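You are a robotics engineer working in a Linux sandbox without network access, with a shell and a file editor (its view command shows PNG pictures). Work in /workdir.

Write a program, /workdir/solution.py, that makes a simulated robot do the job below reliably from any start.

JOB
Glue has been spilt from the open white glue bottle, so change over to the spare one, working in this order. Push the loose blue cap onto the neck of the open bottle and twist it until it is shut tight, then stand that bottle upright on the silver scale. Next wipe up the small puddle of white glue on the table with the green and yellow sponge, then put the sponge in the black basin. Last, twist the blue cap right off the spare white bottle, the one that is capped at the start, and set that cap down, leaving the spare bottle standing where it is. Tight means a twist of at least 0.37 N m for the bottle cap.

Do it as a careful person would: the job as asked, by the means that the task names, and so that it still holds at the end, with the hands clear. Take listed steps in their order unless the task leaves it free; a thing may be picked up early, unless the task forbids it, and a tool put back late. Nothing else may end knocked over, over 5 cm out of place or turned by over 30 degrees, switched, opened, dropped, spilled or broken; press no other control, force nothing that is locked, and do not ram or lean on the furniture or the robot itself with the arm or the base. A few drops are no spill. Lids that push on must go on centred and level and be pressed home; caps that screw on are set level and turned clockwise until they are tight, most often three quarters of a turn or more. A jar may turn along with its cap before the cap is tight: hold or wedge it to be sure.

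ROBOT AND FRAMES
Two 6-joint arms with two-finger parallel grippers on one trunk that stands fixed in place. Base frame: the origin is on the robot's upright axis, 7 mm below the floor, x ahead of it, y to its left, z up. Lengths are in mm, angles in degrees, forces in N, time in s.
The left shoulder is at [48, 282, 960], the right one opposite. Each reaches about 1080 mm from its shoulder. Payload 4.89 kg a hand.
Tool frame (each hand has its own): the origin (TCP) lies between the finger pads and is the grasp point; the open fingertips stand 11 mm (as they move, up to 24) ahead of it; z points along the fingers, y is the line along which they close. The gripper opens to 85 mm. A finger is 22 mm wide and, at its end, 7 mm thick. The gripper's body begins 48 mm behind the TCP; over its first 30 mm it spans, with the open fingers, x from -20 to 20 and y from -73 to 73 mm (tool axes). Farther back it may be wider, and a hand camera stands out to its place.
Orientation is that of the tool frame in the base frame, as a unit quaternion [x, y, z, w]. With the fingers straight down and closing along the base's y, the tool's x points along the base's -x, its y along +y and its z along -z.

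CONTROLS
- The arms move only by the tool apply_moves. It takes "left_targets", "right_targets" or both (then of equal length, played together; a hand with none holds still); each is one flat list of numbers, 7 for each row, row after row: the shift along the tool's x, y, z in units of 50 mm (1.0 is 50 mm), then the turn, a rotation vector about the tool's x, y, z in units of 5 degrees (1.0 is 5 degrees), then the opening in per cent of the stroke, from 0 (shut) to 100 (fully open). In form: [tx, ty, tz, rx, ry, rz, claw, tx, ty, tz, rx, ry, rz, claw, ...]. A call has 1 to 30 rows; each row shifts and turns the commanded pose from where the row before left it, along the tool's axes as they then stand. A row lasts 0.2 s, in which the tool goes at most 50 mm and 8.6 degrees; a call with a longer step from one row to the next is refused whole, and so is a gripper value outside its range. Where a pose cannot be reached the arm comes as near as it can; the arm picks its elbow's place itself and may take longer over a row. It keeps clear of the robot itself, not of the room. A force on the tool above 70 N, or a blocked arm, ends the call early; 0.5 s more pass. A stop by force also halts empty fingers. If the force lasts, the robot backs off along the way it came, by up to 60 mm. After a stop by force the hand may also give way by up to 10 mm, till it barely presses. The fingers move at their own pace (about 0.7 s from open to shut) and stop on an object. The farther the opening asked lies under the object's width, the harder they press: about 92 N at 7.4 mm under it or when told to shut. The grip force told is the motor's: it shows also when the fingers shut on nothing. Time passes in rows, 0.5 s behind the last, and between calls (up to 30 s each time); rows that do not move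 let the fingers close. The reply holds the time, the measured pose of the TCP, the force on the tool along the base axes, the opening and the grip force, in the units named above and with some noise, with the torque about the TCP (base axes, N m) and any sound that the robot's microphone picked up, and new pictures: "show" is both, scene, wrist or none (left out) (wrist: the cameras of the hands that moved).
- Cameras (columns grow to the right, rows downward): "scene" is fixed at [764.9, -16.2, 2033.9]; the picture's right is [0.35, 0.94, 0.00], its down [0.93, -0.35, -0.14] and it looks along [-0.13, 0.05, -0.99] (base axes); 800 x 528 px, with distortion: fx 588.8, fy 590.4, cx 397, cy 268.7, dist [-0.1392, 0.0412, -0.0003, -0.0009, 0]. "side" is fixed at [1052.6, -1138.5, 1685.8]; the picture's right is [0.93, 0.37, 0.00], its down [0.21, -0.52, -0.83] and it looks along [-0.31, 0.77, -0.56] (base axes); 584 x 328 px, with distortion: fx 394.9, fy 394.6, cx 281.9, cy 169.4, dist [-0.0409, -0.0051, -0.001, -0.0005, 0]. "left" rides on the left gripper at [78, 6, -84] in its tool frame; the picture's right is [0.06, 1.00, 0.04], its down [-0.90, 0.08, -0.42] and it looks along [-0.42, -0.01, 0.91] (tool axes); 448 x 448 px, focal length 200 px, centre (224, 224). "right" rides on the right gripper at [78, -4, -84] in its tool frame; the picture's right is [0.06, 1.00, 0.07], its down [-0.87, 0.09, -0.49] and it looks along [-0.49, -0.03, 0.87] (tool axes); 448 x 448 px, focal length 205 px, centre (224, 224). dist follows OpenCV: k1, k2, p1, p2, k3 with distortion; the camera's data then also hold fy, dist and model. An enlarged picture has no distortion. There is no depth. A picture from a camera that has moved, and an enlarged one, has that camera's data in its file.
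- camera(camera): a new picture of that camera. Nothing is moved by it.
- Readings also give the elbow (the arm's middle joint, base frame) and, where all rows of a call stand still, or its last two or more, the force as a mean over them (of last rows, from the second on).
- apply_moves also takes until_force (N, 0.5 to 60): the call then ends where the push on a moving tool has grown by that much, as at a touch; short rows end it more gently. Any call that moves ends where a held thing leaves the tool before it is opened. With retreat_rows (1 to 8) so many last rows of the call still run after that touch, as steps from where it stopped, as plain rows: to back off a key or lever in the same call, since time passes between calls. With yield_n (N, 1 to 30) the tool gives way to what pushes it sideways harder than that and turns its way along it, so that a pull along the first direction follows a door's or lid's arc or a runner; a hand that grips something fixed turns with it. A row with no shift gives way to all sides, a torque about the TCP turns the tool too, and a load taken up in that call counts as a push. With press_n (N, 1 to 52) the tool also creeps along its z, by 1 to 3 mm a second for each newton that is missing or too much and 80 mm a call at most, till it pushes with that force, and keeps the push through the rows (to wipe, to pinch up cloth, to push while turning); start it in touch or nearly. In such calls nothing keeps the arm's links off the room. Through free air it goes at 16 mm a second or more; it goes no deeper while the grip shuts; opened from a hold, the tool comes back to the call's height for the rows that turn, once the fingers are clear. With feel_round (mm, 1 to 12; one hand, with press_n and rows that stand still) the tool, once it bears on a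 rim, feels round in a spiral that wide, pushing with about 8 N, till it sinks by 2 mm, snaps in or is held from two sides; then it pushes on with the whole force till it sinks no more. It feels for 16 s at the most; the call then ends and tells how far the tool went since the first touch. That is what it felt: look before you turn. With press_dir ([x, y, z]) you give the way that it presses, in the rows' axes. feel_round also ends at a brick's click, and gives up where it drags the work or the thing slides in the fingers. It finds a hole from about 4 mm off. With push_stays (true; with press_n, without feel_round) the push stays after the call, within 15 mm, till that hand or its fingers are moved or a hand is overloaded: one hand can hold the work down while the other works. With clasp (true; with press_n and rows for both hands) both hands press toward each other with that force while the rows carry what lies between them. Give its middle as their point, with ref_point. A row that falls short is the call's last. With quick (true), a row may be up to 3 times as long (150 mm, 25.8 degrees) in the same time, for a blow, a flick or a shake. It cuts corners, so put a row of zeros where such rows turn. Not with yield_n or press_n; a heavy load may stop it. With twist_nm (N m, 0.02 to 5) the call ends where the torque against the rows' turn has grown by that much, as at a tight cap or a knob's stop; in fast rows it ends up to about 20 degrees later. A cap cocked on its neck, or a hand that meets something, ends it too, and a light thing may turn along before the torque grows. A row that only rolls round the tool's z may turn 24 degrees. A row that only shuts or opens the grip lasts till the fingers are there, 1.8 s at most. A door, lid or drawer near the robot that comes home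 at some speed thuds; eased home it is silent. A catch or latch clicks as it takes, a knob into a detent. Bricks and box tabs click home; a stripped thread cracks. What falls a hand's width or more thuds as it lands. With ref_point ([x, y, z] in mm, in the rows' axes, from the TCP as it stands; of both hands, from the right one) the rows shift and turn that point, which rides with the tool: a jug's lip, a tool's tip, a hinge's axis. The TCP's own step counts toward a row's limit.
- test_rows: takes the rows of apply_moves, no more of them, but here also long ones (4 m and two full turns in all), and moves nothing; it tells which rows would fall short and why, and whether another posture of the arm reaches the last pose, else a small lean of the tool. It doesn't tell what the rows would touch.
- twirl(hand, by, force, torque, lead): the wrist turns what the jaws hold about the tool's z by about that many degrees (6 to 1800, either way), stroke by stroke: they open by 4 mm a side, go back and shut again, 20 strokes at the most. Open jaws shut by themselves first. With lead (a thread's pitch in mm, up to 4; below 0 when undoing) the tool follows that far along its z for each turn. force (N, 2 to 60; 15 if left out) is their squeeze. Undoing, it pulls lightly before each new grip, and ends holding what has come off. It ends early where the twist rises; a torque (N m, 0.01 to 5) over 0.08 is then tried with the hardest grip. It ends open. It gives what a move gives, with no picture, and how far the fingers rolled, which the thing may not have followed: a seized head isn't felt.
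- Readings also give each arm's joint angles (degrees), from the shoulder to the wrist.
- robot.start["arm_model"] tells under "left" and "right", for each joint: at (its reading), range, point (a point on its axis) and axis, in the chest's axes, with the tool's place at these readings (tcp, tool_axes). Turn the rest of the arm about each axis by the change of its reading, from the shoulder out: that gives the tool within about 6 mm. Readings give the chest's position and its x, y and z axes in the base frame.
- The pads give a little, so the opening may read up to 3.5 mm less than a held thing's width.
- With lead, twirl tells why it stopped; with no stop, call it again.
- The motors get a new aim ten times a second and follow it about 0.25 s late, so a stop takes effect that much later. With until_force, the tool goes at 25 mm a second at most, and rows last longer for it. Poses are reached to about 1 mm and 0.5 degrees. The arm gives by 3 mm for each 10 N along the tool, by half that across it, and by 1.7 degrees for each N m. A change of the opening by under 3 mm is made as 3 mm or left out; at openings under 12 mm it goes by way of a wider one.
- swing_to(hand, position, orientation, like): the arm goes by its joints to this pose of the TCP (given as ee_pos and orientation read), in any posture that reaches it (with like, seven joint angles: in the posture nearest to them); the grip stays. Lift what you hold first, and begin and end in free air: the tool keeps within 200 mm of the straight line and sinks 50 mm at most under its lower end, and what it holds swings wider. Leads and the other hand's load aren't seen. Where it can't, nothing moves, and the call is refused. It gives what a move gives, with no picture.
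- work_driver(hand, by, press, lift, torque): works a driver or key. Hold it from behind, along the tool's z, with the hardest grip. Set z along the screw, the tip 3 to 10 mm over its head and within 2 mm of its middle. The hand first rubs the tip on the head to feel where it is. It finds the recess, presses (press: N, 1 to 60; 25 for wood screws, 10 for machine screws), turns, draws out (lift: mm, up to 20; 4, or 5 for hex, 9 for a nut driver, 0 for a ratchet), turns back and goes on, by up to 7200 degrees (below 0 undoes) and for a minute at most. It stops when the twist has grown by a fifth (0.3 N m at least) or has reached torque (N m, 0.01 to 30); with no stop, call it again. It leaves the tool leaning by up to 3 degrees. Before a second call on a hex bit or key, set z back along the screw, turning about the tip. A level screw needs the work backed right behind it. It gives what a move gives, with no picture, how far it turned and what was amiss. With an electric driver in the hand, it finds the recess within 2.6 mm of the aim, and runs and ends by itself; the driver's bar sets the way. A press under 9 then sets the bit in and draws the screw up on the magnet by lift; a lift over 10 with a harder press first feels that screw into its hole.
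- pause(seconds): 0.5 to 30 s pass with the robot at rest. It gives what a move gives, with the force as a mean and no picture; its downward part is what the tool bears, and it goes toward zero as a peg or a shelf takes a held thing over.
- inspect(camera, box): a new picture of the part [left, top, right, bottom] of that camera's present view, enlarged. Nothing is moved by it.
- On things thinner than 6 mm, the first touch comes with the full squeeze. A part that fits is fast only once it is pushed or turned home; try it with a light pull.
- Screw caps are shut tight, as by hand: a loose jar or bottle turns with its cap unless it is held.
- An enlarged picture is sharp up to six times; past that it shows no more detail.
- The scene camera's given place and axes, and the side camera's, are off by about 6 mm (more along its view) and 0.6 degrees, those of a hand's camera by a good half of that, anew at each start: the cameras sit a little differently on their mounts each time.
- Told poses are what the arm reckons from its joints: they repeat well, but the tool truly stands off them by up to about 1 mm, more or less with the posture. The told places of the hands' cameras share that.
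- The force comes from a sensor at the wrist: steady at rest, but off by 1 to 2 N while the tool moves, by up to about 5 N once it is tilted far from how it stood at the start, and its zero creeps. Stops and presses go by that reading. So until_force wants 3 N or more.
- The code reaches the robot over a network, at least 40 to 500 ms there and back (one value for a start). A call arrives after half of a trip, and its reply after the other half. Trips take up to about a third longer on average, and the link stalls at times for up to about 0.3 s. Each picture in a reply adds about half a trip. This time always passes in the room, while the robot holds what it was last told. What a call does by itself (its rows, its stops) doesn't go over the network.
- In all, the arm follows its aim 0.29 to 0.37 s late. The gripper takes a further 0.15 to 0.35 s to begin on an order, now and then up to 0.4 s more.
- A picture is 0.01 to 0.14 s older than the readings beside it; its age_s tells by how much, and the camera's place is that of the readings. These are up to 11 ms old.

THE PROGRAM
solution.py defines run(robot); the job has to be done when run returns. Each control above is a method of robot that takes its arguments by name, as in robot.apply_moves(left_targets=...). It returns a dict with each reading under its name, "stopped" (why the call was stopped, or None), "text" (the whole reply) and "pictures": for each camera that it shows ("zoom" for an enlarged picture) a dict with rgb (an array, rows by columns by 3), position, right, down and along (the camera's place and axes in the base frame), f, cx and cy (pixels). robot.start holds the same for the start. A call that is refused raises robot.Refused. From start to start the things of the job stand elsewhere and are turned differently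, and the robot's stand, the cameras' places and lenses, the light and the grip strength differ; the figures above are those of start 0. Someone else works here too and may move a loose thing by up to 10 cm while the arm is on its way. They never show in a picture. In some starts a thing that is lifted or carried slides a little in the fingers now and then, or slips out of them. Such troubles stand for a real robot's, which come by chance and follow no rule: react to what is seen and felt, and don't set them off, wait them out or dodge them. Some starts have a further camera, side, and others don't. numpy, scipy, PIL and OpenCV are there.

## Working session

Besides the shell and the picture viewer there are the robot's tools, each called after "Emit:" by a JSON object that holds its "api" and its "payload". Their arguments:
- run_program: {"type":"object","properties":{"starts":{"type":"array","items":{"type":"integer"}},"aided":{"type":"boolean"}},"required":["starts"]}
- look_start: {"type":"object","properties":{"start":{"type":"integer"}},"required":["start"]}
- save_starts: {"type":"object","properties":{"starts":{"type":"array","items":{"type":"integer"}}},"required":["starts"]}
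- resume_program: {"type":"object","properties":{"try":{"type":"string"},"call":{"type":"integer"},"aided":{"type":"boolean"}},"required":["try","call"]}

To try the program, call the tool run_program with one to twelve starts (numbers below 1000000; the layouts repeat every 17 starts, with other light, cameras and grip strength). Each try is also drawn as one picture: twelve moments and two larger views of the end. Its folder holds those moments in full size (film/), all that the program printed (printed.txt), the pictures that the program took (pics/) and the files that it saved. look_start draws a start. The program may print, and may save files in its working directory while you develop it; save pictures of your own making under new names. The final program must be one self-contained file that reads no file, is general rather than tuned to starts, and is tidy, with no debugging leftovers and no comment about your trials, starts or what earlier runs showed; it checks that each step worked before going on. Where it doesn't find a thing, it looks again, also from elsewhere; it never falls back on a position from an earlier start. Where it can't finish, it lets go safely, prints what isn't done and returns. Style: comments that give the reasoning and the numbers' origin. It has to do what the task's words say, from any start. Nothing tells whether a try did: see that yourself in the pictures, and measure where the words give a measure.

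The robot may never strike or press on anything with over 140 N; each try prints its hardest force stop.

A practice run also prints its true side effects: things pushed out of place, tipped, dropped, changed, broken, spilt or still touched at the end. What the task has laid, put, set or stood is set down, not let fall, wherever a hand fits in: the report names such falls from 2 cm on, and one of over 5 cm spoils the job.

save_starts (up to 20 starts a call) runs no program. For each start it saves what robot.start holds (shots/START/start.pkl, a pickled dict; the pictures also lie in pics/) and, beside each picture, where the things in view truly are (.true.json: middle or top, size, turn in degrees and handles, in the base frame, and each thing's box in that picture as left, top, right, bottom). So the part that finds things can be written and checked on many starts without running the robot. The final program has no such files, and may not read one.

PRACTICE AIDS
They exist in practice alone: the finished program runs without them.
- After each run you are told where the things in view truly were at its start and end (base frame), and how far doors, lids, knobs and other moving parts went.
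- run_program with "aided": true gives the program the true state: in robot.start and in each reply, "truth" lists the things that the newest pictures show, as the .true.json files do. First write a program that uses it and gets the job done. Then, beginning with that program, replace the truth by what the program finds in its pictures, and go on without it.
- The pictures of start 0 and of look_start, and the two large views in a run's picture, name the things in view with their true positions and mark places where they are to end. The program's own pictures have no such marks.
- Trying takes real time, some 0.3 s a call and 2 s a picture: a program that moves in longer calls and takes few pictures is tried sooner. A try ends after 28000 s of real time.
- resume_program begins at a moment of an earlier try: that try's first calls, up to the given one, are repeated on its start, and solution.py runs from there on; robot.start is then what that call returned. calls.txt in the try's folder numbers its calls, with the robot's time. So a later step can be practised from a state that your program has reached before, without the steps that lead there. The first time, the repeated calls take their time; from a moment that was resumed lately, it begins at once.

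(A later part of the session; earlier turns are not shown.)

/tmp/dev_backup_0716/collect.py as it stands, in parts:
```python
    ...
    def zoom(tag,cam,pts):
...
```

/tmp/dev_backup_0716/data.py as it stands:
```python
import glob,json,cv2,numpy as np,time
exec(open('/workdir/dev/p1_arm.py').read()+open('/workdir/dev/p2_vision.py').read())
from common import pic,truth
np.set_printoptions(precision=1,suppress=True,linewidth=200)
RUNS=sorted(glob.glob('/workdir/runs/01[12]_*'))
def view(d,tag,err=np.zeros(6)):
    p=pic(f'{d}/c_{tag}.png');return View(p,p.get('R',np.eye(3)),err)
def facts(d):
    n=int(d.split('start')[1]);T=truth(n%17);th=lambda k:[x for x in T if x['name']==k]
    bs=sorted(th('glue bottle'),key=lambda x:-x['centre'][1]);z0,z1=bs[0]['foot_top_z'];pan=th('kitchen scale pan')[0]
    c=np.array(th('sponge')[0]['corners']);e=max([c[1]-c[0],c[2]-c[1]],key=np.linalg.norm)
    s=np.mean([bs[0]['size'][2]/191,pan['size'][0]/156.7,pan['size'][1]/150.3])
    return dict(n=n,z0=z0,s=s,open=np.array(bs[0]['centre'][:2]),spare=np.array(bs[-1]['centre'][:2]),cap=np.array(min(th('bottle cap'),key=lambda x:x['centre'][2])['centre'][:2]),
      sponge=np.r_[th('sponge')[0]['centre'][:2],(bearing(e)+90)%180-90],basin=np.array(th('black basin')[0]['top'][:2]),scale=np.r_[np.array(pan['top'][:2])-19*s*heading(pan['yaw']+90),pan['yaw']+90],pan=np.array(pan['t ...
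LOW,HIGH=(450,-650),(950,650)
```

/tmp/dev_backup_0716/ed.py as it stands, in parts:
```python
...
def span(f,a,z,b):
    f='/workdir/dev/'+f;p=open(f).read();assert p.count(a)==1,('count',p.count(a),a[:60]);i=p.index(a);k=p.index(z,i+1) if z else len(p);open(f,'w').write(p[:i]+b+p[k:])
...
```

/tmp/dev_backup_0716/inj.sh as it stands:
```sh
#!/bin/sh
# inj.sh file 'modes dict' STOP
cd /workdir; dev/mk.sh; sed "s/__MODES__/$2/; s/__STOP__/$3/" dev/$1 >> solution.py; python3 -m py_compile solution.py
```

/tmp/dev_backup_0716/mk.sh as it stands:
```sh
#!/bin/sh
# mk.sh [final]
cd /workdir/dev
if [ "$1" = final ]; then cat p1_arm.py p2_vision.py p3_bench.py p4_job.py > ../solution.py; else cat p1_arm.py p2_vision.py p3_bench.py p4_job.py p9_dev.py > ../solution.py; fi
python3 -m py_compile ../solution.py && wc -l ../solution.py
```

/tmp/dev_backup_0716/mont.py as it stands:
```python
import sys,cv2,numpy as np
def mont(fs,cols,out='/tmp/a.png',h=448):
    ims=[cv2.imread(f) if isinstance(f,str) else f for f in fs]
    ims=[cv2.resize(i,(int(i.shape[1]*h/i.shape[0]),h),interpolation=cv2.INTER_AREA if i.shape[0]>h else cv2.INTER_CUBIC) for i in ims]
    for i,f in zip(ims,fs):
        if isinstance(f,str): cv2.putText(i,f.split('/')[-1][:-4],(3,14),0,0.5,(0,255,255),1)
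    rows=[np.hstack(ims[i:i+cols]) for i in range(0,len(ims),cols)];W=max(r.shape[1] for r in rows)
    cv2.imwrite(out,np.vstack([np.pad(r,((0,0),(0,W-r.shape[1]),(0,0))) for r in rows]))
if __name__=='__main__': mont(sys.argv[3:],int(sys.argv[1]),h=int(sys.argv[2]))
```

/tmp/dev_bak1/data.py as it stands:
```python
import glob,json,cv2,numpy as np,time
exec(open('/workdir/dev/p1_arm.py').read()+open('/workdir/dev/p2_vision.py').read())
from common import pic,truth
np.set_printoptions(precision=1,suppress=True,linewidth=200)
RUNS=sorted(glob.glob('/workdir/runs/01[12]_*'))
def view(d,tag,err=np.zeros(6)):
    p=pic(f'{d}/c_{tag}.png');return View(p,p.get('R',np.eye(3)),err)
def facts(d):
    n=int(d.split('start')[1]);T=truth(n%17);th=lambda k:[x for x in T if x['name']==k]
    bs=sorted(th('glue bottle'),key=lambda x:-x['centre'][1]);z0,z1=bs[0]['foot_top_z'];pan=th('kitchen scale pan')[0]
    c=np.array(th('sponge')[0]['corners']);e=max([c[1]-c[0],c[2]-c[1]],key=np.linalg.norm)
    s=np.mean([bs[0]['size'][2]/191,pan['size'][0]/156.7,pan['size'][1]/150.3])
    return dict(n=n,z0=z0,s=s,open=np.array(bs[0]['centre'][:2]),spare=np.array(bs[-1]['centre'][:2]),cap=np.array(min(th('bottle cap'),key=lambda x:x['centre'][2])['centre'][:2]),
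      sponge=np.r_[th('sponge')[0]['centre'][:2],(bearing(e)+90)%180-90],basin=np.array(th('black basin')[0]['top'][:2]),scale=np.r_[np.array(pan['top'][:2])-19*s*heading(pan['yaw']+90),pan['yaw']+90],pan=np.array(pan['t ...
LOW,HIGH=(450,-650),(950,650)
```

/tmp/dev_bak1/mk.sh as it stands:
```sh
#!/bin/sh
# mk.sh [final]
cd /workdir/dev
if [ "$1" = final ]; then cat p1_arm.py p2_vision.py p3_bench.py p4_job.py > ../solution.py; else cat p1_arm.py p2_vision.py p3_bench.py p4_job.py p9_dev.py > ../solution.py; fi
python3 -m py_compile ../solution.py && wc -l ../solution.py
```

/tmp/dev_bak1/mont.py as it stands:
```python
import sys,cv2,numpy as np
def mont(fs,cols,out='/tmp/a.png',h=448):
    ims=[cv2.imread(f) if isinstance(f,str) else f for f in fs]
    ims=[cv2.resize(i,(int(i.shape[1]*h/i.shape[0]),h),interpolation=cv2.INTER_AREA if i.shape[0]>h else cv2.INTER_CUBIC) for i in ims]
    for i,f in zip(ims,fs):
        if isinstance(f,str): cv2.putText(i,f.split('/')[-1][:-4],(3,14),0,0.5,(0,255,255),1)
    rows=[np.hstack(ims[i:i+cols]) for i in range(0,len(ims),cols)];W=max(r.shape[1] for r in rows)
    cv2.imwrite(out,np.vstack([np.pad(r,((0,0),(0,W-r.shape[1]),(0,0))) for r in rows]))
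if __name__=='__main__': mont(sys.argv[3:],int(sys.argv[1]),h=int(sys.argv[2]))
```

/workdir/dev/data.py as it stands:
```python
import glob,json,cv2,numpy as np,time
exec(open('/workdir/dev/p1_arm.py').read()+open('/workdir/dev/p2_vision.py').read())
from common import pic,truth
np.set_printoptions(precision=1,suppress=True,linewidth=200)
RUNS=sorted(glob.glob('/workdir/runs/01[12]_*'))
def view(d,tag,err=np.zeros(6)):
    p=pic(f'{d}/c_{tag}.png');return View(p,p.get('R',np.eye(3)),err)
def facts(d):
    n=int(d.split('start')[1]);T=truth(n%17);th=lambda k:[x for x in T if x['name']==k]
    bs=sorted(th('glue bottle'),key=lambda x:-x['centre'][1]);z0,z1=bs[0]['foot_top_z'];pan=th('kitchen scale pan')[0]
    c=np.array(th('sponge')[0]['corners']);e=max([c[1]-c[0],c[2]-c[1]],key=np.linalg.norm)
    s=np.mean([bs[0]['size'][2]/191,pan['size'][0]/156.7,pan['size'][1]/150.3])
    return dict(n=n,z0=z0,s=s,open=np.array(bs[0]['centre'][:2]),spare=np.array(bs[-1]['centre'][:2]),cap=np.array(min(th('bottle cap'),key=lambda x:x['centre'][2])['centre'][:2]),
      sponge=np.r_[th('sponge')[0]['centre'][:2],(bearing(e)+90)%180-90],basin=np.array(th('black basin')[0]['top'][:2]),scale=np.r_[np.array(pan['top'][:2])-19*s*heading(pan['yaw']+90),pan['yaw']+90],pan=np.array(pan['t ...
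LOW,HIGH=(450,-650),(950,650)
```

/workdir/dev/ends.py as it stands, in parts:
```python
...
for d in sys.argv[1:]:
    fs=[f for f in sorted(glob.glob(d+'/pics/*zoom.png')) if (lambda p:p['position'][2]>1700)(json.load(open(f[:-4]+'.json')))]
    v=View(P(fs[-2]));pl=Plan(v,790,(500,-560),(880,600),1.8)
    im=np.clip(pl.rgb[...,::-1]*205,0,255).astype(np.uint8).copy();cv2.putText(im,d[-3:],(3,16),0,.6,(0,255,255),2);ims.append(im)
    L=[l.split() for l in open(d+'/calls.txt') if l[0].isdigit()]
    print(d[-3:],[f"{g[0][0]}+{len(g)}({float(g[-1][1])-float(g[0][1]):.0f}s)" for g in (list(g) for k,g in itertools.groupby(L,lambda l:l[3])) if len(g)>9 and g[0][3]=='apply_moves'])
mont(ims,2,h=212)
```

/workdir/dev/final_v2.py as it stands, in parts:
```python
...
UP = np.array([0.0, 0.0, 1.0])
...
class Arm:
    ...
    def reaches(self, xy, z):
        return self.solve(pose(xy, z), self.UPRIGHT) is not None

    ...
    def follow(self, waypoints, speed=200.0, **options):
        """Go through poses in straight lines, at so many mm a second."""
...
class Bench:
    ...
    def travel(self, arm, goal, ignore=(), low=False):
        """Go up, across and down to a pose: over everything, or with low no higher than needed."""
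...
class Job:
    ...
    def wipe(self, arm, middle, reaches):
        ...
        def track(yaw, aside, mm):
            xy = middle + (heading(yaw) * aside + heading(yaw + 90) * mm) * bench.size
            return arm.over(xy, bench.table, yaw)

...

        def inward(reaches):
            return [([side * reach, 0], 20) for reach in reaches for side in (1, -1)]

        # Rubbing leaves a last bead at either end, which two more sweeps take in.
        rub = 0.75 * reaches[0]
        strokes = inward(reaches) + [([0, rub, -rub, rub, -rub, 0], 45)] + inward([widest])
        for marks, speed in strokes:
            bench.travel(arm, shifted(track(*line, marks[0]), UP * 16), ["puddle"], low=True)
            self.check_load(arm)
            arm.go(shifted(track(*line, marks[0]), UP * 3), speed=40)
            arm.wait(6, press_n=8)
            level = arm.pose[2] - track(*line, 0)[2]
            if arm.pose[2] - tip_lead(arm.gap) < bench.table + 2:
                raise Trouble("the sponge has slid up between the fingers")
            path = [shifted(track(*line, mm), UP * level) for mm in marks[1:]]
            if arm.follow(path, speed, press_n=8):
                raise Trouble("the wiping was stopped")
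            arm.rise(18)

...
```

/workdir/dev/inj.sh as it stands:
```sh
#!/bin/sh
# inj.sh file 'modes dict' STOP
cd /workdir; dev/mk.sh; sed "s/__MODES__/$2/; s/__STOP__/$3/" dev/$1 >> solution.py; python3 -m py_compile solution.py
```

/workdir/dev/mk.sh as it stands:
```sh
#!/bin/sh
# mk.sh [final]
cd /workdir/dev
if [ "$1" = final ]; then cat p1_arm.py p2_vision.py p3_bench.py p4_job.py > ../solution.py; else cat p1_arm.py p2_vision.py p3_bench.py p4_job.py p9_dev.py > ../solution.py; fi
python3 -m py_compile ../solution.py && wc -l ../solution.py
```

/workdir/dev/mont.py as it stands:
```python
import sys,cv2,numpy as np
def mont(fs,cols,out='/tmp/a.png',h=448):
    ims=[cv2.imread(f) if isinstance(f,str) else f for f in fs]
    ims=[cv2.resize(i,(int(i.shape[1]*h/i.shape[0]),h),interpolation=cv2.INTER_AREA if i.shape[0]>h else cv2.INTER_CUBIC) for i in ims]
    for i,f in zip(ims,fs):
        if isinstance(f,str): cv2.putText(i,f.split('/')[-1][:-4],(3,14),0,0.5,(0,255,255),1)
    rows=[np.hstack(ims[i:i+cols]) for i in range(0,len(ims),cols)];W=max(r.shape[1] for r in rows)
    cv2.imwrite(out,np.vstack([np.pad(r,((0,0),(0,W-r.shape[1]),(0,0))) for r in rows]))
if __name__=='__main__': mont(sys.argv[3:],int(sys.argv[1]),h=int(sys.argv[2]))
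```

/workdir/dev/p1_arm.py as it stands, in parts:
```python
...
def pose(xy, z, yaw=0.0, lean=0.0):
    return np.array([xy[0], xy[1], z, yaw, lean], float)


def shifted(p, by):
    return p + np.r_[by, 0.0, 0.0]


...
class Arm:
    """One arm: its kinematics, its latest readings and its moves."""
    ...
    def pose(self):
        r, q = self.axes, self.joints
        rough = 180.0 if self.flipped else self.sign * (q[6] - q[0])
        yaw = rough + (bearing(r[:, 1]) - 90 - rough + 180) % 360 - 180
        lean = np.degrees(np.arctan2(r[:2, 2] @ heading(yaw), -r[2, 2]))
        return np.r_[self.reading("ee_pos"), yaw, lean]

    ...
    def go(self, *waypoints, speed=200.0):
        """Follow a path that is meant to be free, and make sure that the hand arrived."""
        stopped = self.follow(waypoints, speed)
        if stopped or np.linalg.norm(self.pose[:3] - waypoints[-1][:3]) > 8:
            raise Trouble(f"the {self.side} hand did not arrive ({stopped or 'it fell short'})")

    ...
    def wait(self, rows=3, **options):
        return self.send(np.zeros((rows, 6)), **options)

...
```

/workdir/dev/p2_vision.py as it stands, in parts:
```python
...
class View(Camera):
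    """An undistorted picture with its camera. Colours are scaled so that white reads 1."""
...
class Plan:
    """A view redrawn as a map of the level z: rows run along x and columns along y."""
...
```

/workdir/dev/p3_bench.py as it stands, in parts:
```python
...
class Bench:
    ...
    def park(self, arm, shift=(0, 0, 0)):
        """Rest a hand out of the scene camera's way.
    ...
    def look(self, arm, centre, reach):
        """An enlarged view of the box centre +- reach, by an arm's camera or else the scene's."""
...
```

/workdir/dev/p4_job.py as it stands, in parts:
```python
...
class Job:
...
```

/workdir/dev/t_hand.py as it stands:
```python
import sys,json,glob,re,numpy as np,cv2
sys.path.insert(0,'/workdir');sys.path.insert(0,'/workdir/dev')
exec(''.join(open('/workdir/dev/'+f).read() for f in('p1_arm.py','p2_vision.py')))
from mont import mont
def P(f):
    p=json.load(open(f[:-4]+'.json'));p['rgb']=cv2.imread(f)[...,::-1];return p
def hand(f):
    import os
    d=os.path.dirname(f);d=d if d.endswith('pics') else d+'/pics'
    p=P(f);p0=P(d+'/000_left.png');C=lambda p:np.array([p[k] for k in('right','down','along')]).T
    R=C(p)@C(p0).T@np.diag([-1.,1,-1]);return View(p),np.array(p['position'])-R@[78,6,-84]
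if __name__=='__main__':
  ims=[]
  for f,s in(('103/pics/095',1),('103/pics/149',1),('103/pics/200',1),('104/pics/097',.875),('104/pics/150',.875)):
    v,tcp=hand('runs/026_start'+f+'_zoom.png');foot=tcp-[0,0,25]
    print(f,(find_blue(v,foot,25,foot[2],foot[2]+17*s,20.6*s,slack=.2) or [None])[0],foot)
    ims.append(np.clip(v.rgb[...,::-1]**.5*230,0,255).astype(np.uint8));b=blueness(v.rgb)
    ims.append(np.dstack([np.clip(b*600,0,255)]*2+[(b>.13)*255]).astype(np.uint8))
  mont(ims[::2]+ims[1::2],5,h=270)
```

View /tmp/a.png

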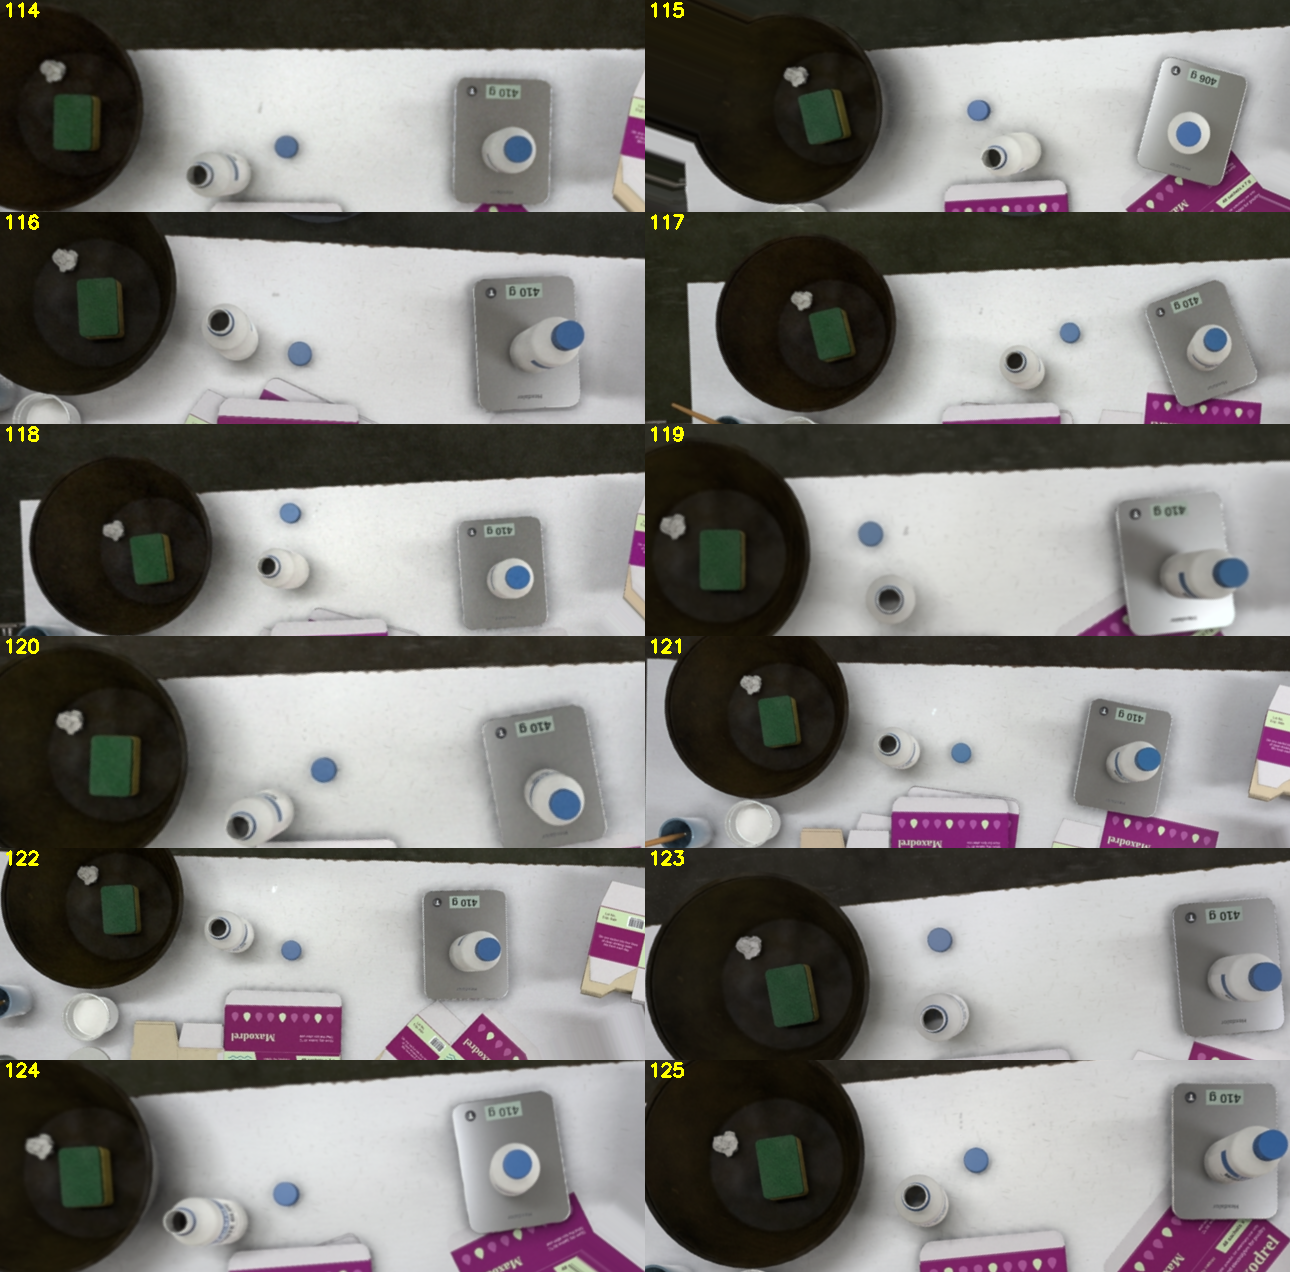

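```bash
cd /workdir && cat > dev/specks.py <<'E'
import sys,glob,json,numpy as np,cv2,itertools
sys.path.insert(0,'/workdir/dev')
from t_hand import *
PUD={0:(650,0),1:(672,80),2:(636,46),3:(606,-6),4:(680,122),5:(654,46),6:(616,102),7:(642,-26),8:(650,52),9:(604,74),10:(632,66),11:(648,62),12:(684,-8),13:(656,124),14:(650,26),15:(660,118),16:(694,56)}
from data import facts
def wipeviews(d):
    L=[l.split() for l in open(d+'/calls.txt') if l[0].isdigit()]
    fs=sorted(glob.glob(d+'/pics/*zoom.png'));ins=[int(l[0]) for l in L if l[3]=='inspect'];F=dict(zip(ins,fs))
    G=[g for g in (list(g) for k,g in itertools.groupby(L,lambda l:l[3])) if len(g)>23 and g[0][3]=='apply_moves' and int(g[0][0])>125]
    return [F[int(G[0][0][0])-1]]+[F[int(g[-1][0])+1] for g in G],fs
if __name__=='__main__':
  rows=[]
  for d in sys.argv[1:]:
    n=int(d.split('start')[1]);z=facts(d)['z0'];c=np.array(PUD[n%17]);W,fs=wipeviews(d)
    for f in [W[0],W[1],W[-1],fs[-4]]:
        pl=Plan(View(P(f)),z,c-[70,130],c+[70,130],0.8);g=pl.rgb/np.median(pl.grey)
        im=np.clip((g[...,::-1]-1)*420+170,0,255).astype(np.uint8).copy();cv2.putText(im,d[-3:]+' '+f[-12:-9],(3,16),0,.5,(0,0,255),1);rows.append(im)
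  mont(rows,4,h=175)
E
python3 dev/specks.py runs/032_start{121,122,114,119,124}
```

```text
(no output)
```

View /tmp/a.png

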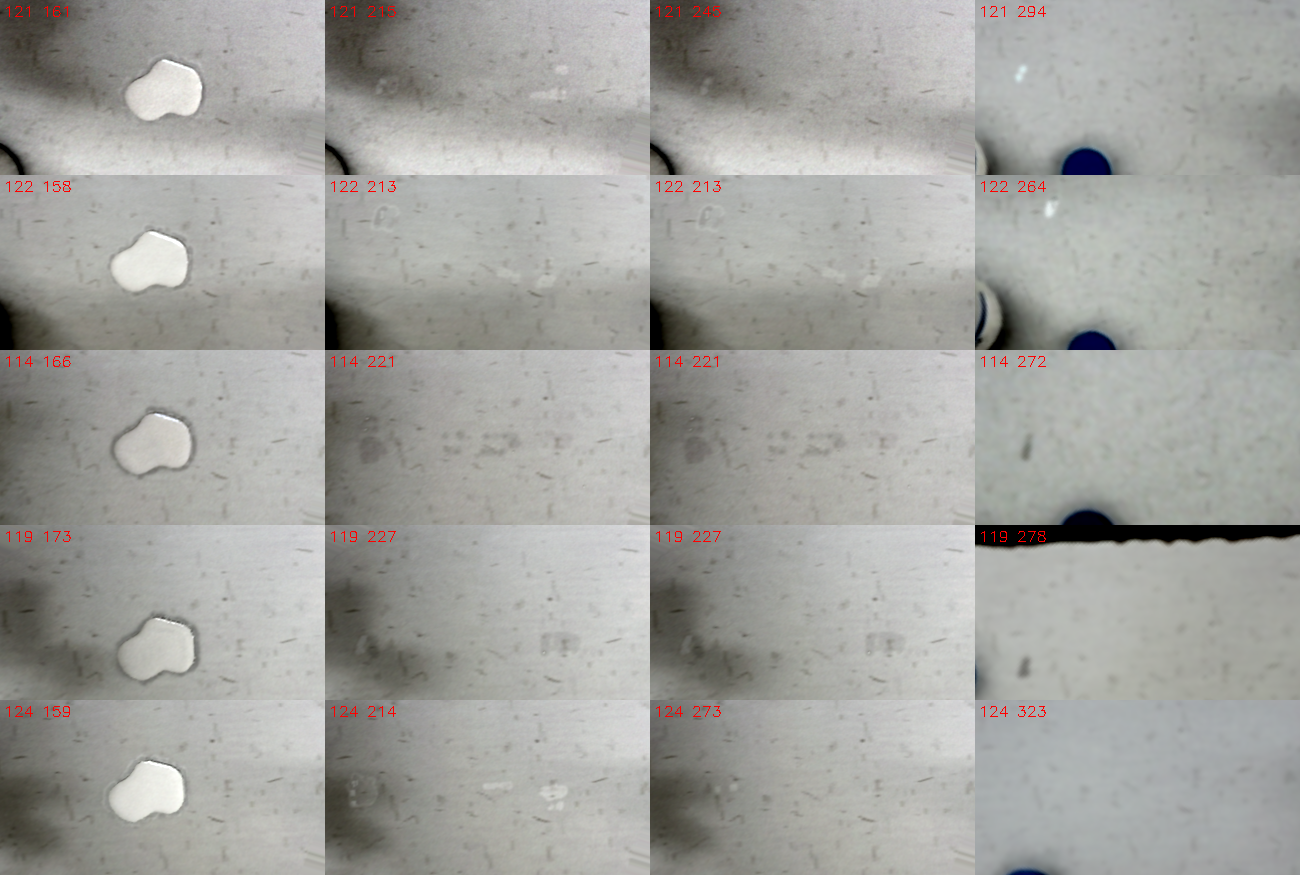

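```bash
cd /workdir; cat > dev/inj_wipe.py <<'E'

Job.shut_bottle=Job.weigh_bottle=lambda self:None
def _snap(b,tag):
    c=b.places['puddle'];ims=[]
    for a in(b.left,None):
        pl=Plan(b.look(a,[*c,b.table],(80,140,0)),b.table,c-[60,140],c+[60,140],0.9);g=pl.rgb/np.median(pl.grey)
        ims.append(np.clip((g[...,::-1]-1)*420+170,0,255).astype(np.uint8))
    cv2.imwrite(tag+'.png',np.hstack(ims))
_rise=Arm.rise
def _r(self,mm,speed=100.0):
    _rise(self,mm,speed)
    if mm==18 and __MODES__:
        b=_st['bench'];p=self.pose;q=shifted(p,[0,0,230]);r=pose([600,-300],q[2],p[3]);self.go(q,r);_st['w']=_st.get('w',0)+1;_snap(b,'w%02d'%_st['w']);self.go(q,p)
Arm.rise=_r
def _end(self):
    self.bench.park(self.right);_snap(self.bench,'w98')
    for _ in range(3): self.bench.robot.pause(seconds=25)
    _snap(self.bench,'w99');raise SystemError
Job.open_spare=_end
E
dev/inj.sh inj_wipe.py 1 True; python3 dev/mont.py 3 260 runs/032_start115/pics/003_zoom.png $(ls runs/020_start47/z*_scene.png | tail -2 | head -1)
```

```text
1761 ../solution.py
```

Emit:
{"api": "run_program", "payload": {"starts": [119], "aided": true}}

```text
start 119: the program ran to its end; ended at 377 s after 165 calls; force stops 0; side effects: none; picture: runs/033_start119/film.png
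truly, at the start (base frame, mm): glue bottle middle [795.0, 79.0, 918.0], turned 118.0 degrees; kitchen scale pan top [757.0, 370.0, 842.0], turned -83.0 degrees; sponge middle [667.0, -118.0, 839.0]; black basin top [729.0, -420.0, 826.0], turned -79.0 degrees; glue bottle middle [800.0, -118.0, 918.0], turned 16.0 degrees; bottle cap middle [800.0, -118.0, 1008.0], turned 16.0 degrees; bottle cap middle [643.0, 183.0, 831.0], turned -142.0 degrees; kitchen scale tare button middle [654.0, 298.0, 843.0], slid to -0.0 (shut 0.0, open 2.0); basin middle [729.0, -420.0, 892.0], turned -79.0 degrees; crumpled tissue middle [680.0, -497.0, 839.0], turned -79.0 degrees
truly, at the end (base frame, mm): glue bottle middle [795.0, 79.0, 918.0], turned 118.0 degrees; kitchen scale pan top [757.0, 370.0, 842.0], turned -83.0 degrees; sponge middle [737.0, -409.0, 844.0]; black basin top [729.0, -420.0, 826.0], turned -79.0 degrees; glue bottle middle [800.0, -118.0, 918.0], turned 16.0 degrees; kitchen scale tare button middle [654.0, 298.0, 843.0], slid to -0.0 (shut 0.0, open 2.0); bottle cap middle [800.0, -118.0, 1008.0], turned 16.0 degrees; bottle cap middle [643.0, 183.0, 831.0], turned -142.0 degrees; basin middle [729.0, -420.0, 892.0], turned -79.0 degrees
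truly, parts that move: kitchen scale tare button slides from 0 (shut) to 2 (open) mm: -0 at the start, -0 to -0 on the way, -0 at the end; tuck flap turns from 0 (shut) to 90 (open) degrees: 0 at the start, 0 to 0 on the way, 0 at the end; tuck flap turns from 0 (shut) to 90 (open) degrees: 0 at the start, 0 to 0 on the way, 0 at the end; tuck flap turns from 0 (shut) to 90 (open) degrees: 0 at the start, 0 to 0 on the way, 0 at the end; lid panel turns from 0 (shut) to -90 (open) degrees: 0.2 at the start, 0.2 to 0.2 on the way, 0.2 at the end; outer dust flap turns from 0 (shut) to 90 (open) degrees: 0 at the start, 0 to 0 on the way, -0 at the end; lid panel turns from 0 (shut) to -90 (open) degrees: 0.2 at the start, 0.2 to 0.2 on the way, 0.2 at the end; lid panel turns from 0 (shut) to -90 (open) degrees: 0.1 at the start, 0.1 to 0.1 on the way, 0.1 at the end
Done: find the things
Done: cap the open bottle
Done: stand it on the scale
Done: wipe up the glue
Done: put the sponge in the basin
t 297.6 calls 162 cpu 7
```

```bash
cd /workdir && cp /tmp/a.png /tmp/b.png; dev/mk.sh final; python3 dev/mont.py 2 134 runs/033_start119/w*.png
```

```text
1698 ../solution.py
```

View /tmp/a.png

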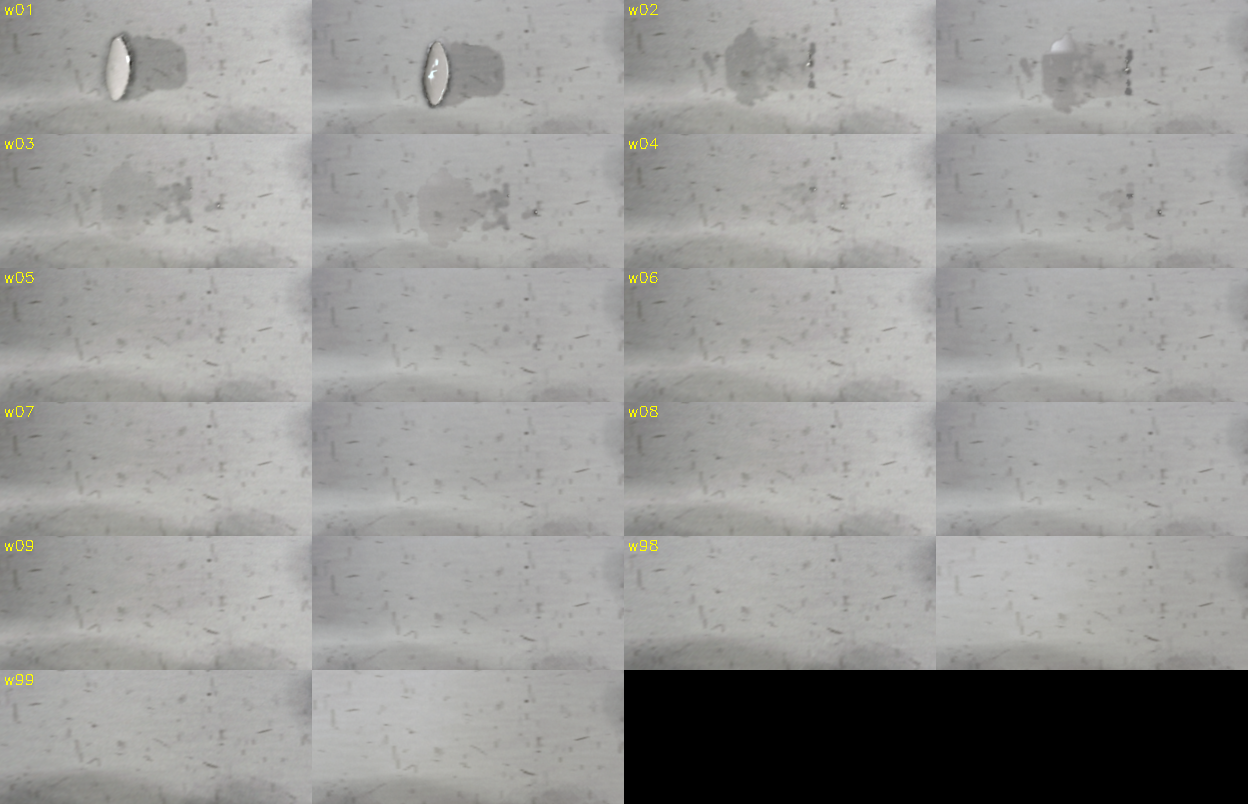

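```bash
cd /workdir && python3 - <<'E'
s=open('dev/inj_wipe.py').read()
s=s.replace("    if mm==18 and __MODES__:","    M=__MODES__\n    if mm==18 and M==2: self.wait(28)\n    if mm==18 and M==3: _rise(self,60)\n    if mm==18 and M==1:")
s+='''
_fg=find_glue
def find_glue(*a):
    _st['g']=_st.get('g',90)+1;_snap(_st['bench'],'w%d'%_st['g']);r=_fg(*a);print('glue',r);return []
'''
open('dev/inj_wipe.py','w').write(s)
E
dev/inj.sh inj_wipe.py 2 True
```

```text
1761 ../solution.py
```

Emit:
{"api": "run_program", "payload": {"starts": [114,119,121], "aided": true}}

```text
start 114: the program ran to its end; ended at 350 s after 140 calls; force stops 0; side effects: none; picture: runs/034_start114/film.png
truly, at the start (base frame, mm): glue bottle middle [753.0, 113.0, 863.0], turned 125.0 degrees; kitchen scale pan top [770.0, 340.0, 790.0], turned -91.0 degrees; sponge middle [699.0, -178.0, 789.0]; black basin top [701.0, -429.0, 775.0], turned -107.0 degrees; glue bottle middle [809.0, -153.0, 863.0], turned -82.0 degrees; bottle cap middle [809.0, -153.0, 950.0], turned -82.0 degrees; basin middle [701.0, -429.0, 839.0], turned -107.0 degrees; bottle cap middle [654.0, 161.0, 780.0], turned -94.0 degrees
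truly, at the end (base frame, mm): glue bottle middle [753.0, 113.0, 863.0], turned 125.0 degrees; kitchen scale pan top [770.0, 340.0, 790.0], turned -91.0 degrees; sponge middle [717.0, -424.0, 793.0]; black basin top [701.0, -429.0, 775.0], turned -107.0 degrees; glue bottle middle [809.0, -153.0, 863.0], turned -82.0 degrees; bottle cap middle [809.0, -153.0, 950.0], turned -82.0 degrees
truly, parts that move: kitchen scale tare button slides from 0 (shut) to 2 (open) mm: -0 at the start, -0 to -0 on the way, -0 at the end; tuck flap turns from 0 (shut) to 90 (open) degrees: 0 at the start, 0 to 0 on the way, 0 at the end; tuck flap turns from 0 (shut) to 90 (open) degrees: 0 at the start, 0 to 0 on the way, 0 at the end; tuck flap turns from 0 (shut) to 90 (open) degrees: 0 at the start, 0 to 0 on the way, 0 at the end; lid panel turns from 0 (shut) to -90 (open) degrees: 0 at the start, 0 to 0 on the way, 0 at the end; lid panel turns from 0 (shut) to -90 (open) degrees: 0.2 at the start, 0.2 to 0.2 on the way, 0.2 at the end; lid panel turns from 0 (shut) to -90 (open) degrees: 0.1 at the start, 0.1 to 0.1 on the way, 0.1 at the end; lid panel turns from 0 (shut) to -90 (open) degrees: 0.1 at the start, 0.1 to 0.1 on the way, 0.1 at the end
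Done: find the things
Done: cap the open bottle
Done: stand it on the scale
glue []
Done: wipe up the glue
Done: put the sponge in the basin
t 271.8 calls 137 cpu 7

start 119: the program ran to its end; ended at 355 s after 140 calls; force stops 0; side effects: none; picture: runs/034_start119/film.png
truly, at the start (base frame, mm): glue bottle middle [795.0, 79.0, 918.0], turned 118.0 degrees; kitchen scale pan top [757.0, 370.0, 842.0], turned -83.0 degrees; sponge middle [667.0, -118.0, 839.0]; black basin top [729.0, -420.0, 826.0], turned -79.0 degrees; glue bottle middle [800.0, -118.0, 918.0], turned 16.0 degrees; bottle cap middle [800.0, -118.0, 1008.0], turned 16.0 degrees; bottle cap middle [643.0, 183.0, 831.0], turned -142.0 degrees; kitchen scale tare button middle [654.0, 298.0, 843.0], slid to -0.0 (shut 0.0, open 2.0); basin middle [729.0, -420.0, 892.0], turned -79.0 degrees; crumpled tissue middle [680.0, -497.0, 839.0], turned -79.0 degrees
truly, at the end (base frame, mm): glue bottle middle [795.0, 79.0, 918.0], turned 118.0 degrees; kitchen scale pan top [757.0, 370.0, 842.0], turned -83.0 degrees; sponge middle [739.0, -409.0, 844.0]; black basin top [729.0, -420.0, 826.0], turned -79.0 degrees; glue bottle middle [800.0, -118.0, 918.0], turned 16.0 degrees; kitchen scale tare button middle [654.0, 298.0, 843.0], slid to -0.0 (shut 0.0, open 2.0); bottle cap middle [800.0, -118.0, 1008.0], turned 16.0 degrees; bottle cap middle [643.0, 183.0, 831.0], turned -142.0 degrees; basin middle [729.0, -420.0, 892.0], turned -79.0 degrees
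truly, parts that move: kitchen scale tare button slides from 0 (shut) to 2 (open) mm: -0 at the start, -0 to -0 on the way, -0 at the end; tuck flap turns from 0 (shut) to 90 (open) degrees: 0 at the start, 0 to 0 on the way, 0 at the end; tuck flap turns from 0 (shut) to 90 (open) degrees: 0 at the start, 0 to 0 on the way, 0 at the end; tuck flap turns from 0 (shut) to 90 (open) degrees: 0 at the start, 0 to 0 on the way, 0 at the end; lid panel turns from 0 (shut) to -90 (open) degrees: 0.2 at the start, 0.2 to 0.2 on the way, 0.2 at the end; outer dust flap turns from 0 (shut) to 90 (open) degrees: 0 at the start, 0 to 0 on the way, -0 at the end; lid panel turns from 0 (shut) to -90 (open) degrees: 0.2 at the start, 0.2 to 0.2 on the way, 0.2 at the end; lid panel turns from 0 (shut) to -90 (open) degrees: 0.1 at the start, 0.1 to 0.1 on the way, 0.1 at the end
Done: find the things
Done: cap the open bottle
Done: stand it on the scale
glue [array([699.9, -98.1])]
Done: wipe up the glue
Done: put the sponge in the basin
t 275.6 calls 137 cpu 7

start 121: the program ran to its end; ended at 360 s after 140 calls; force stops 0; side effects: none; picture: runs/034_start121/film.png
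truly, at the start (base frame, mm): glue bottle middle [690.0, 164.0, 801.0], turned 87.0 degrees; kitchen scale pan top [740.0, 312.0, 735.0], turned -101.0 degrees; sponge middle [578.0, -70.0, 733.0]; black basin top [642.0, -331.0, 721.0], turned -94.0 degrees; glue bottle middle [709.0, -101.0, 801.0], turned 80.0 degrees; bottle cap middle [709.0, -101.0, 880.0], turned 80.0 degrees; basin middle [642.0, -331.0, 778.0], turned -94.0 degrees; kitchen scale tare button middle [635.0, 279.0, 735.0], slid to -0.0 (shut 0.0, open 2.0); crumpled tissue middle [584.0, -385.0, 732.0], turned -94.0 degrees; bottle cap middle [611.0, 209.0, 725.0], turned -95.0 degrees; kitchen scale middle [724.0, 315.0, 726.0], turned -101.0 degrees; tuck flap middle [814.0, -12.0, 729.0], turned to 0.0 degrees (shut 0.0, open 90.0); tuck flap middle [811.0, -9.0, 728.0], turned to 0.0 degrees (shut 0.0, open 90.0); outer dust flap middle [879.0, -253.0, 728.0], turned to -0.0 degrees (shut 0.0, open 90.0); glue tub middle [843.0, -370.0, 750.0], turned -91.0 degrees; outer dust flap middle [885.0, -255.0, 729.0], turned to -0.0 degrees (shut 0.0, open 90.0)
truly, at the end (base frame, mm): glue bottle middle [690.0, 164.0, 801.0], turned 87.0 degrees; kitchen scale pan top [740.0, 312.0, 735.0], turned -101.0 degrees; sponge middle [656.0, -331.0, 736.0]; black basin top [642.0, -331.0, 721.0], turned -94.0 degrees; glue bottle middle [709.0, -101.0, 801.0], turned 80.0 degrees
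truly, parts that move: kitchen scale tare button slides from 0 (shut) to 2 (open) mm: -0 at the start, -0 to -0 on the way, -0 at the end; tuck flap turns from 0 (shut) to 90 (open) degrees: 0 at the start, 0 to 0 on the way, 0 at the end; tuck flap turns from 0 (shut) to 90 (open) degrees: 0 at the start, 0 to 0 on the way, 0 at the end; outer dust flap turns from 0 (shut) to 90 (open) degrees: -0 at the start, -0 to -0 on the way, -0 at the end; outer dust flap turns from 0 (shut) to 90 (open) degrees: -0 at the start, -0 to -0 on the way, -0 at the end; outer dust flap turns from 0 (shut) to 90 (open) degrees: 0 at the start, 0 to 0 on the way, -0 at the end; tuck flap turns from 0 (shut) to 90 (open) degrees: 0.1 at the start, 0.1 to 0.1 on the way, 0.1 at the end; lid panel turns from 0 (shut) to -90 (open) degrees: 0.2 at the start, 0.2 to 0.2 on the way, 0.2 at the end
Done: find the things
Done: cap the open bottle
Done: stand it on the scale
glue [array([603.9,  64. ]), array([590.1,  77.4])]
Done: wipe up the glue
Done: put the sponge in the basin
t 279.8 calls 137 cpu 7
```

```bash
cd /workdir && dev/mk.sh final; python3 dev/mont.py 2 134 runs/034_*/w9[19].png; python3 - <<'E'
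import cv2,numpy as np
a,b=cv2.imread('/tmp/a.png'),cv2.imread('/tmp/b.png');cv2.imwrite('/tmp/a.png',np.vstack([a,np.pad(b,((0,0),(0,a.shape[1]-b.shape[1]),(0,0)))]))
E
```

```text
1698 ../solution.py
```

View /tmp/a.png

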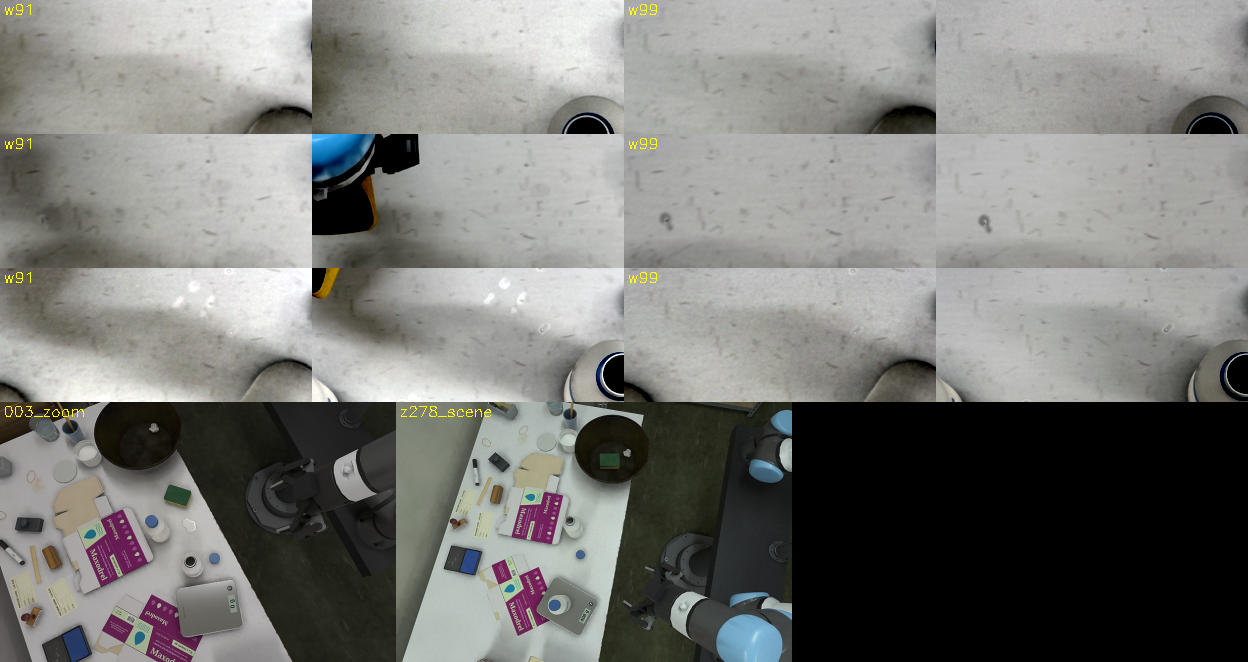

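```bash
cd /workdir && python3 - <<'E'
import sys; sys.path.insert(0,'dev'); from ed import *
span(J,'''        def inward(reaches):''','''            bench.travel(arm, shifted(track(*line, marks[0]), UP * 16)''','''        def inward(reaches, force):
            return [([side * reach, 0], 20, force) for reach in reaches for side in (1, -1)]

        # Rubbing leaves a last bead at either end, which two more sweeps take in. These are
        # light, so as not to squeeze the wet sponge out again.
        rub = 0.75 * reaches[0]
        strokes = inward(reaches, 8) + [([0, rub, -rub, rub, -rub, 0], 45, 8)] + inward([widest], 4)
        for marks, speed, force in strokes:
''')
sub(J,"arm.wait(6, press_n=8)","arm.wait(6, press_n=force)")
sub(J,"arm.follow(path, speed, press_n=8)","arm.follow(path, speed, press_n=force)")
E
dev/inj.sh inj_wipe.py 0 True
```

```text
1762 ../solution.py
```

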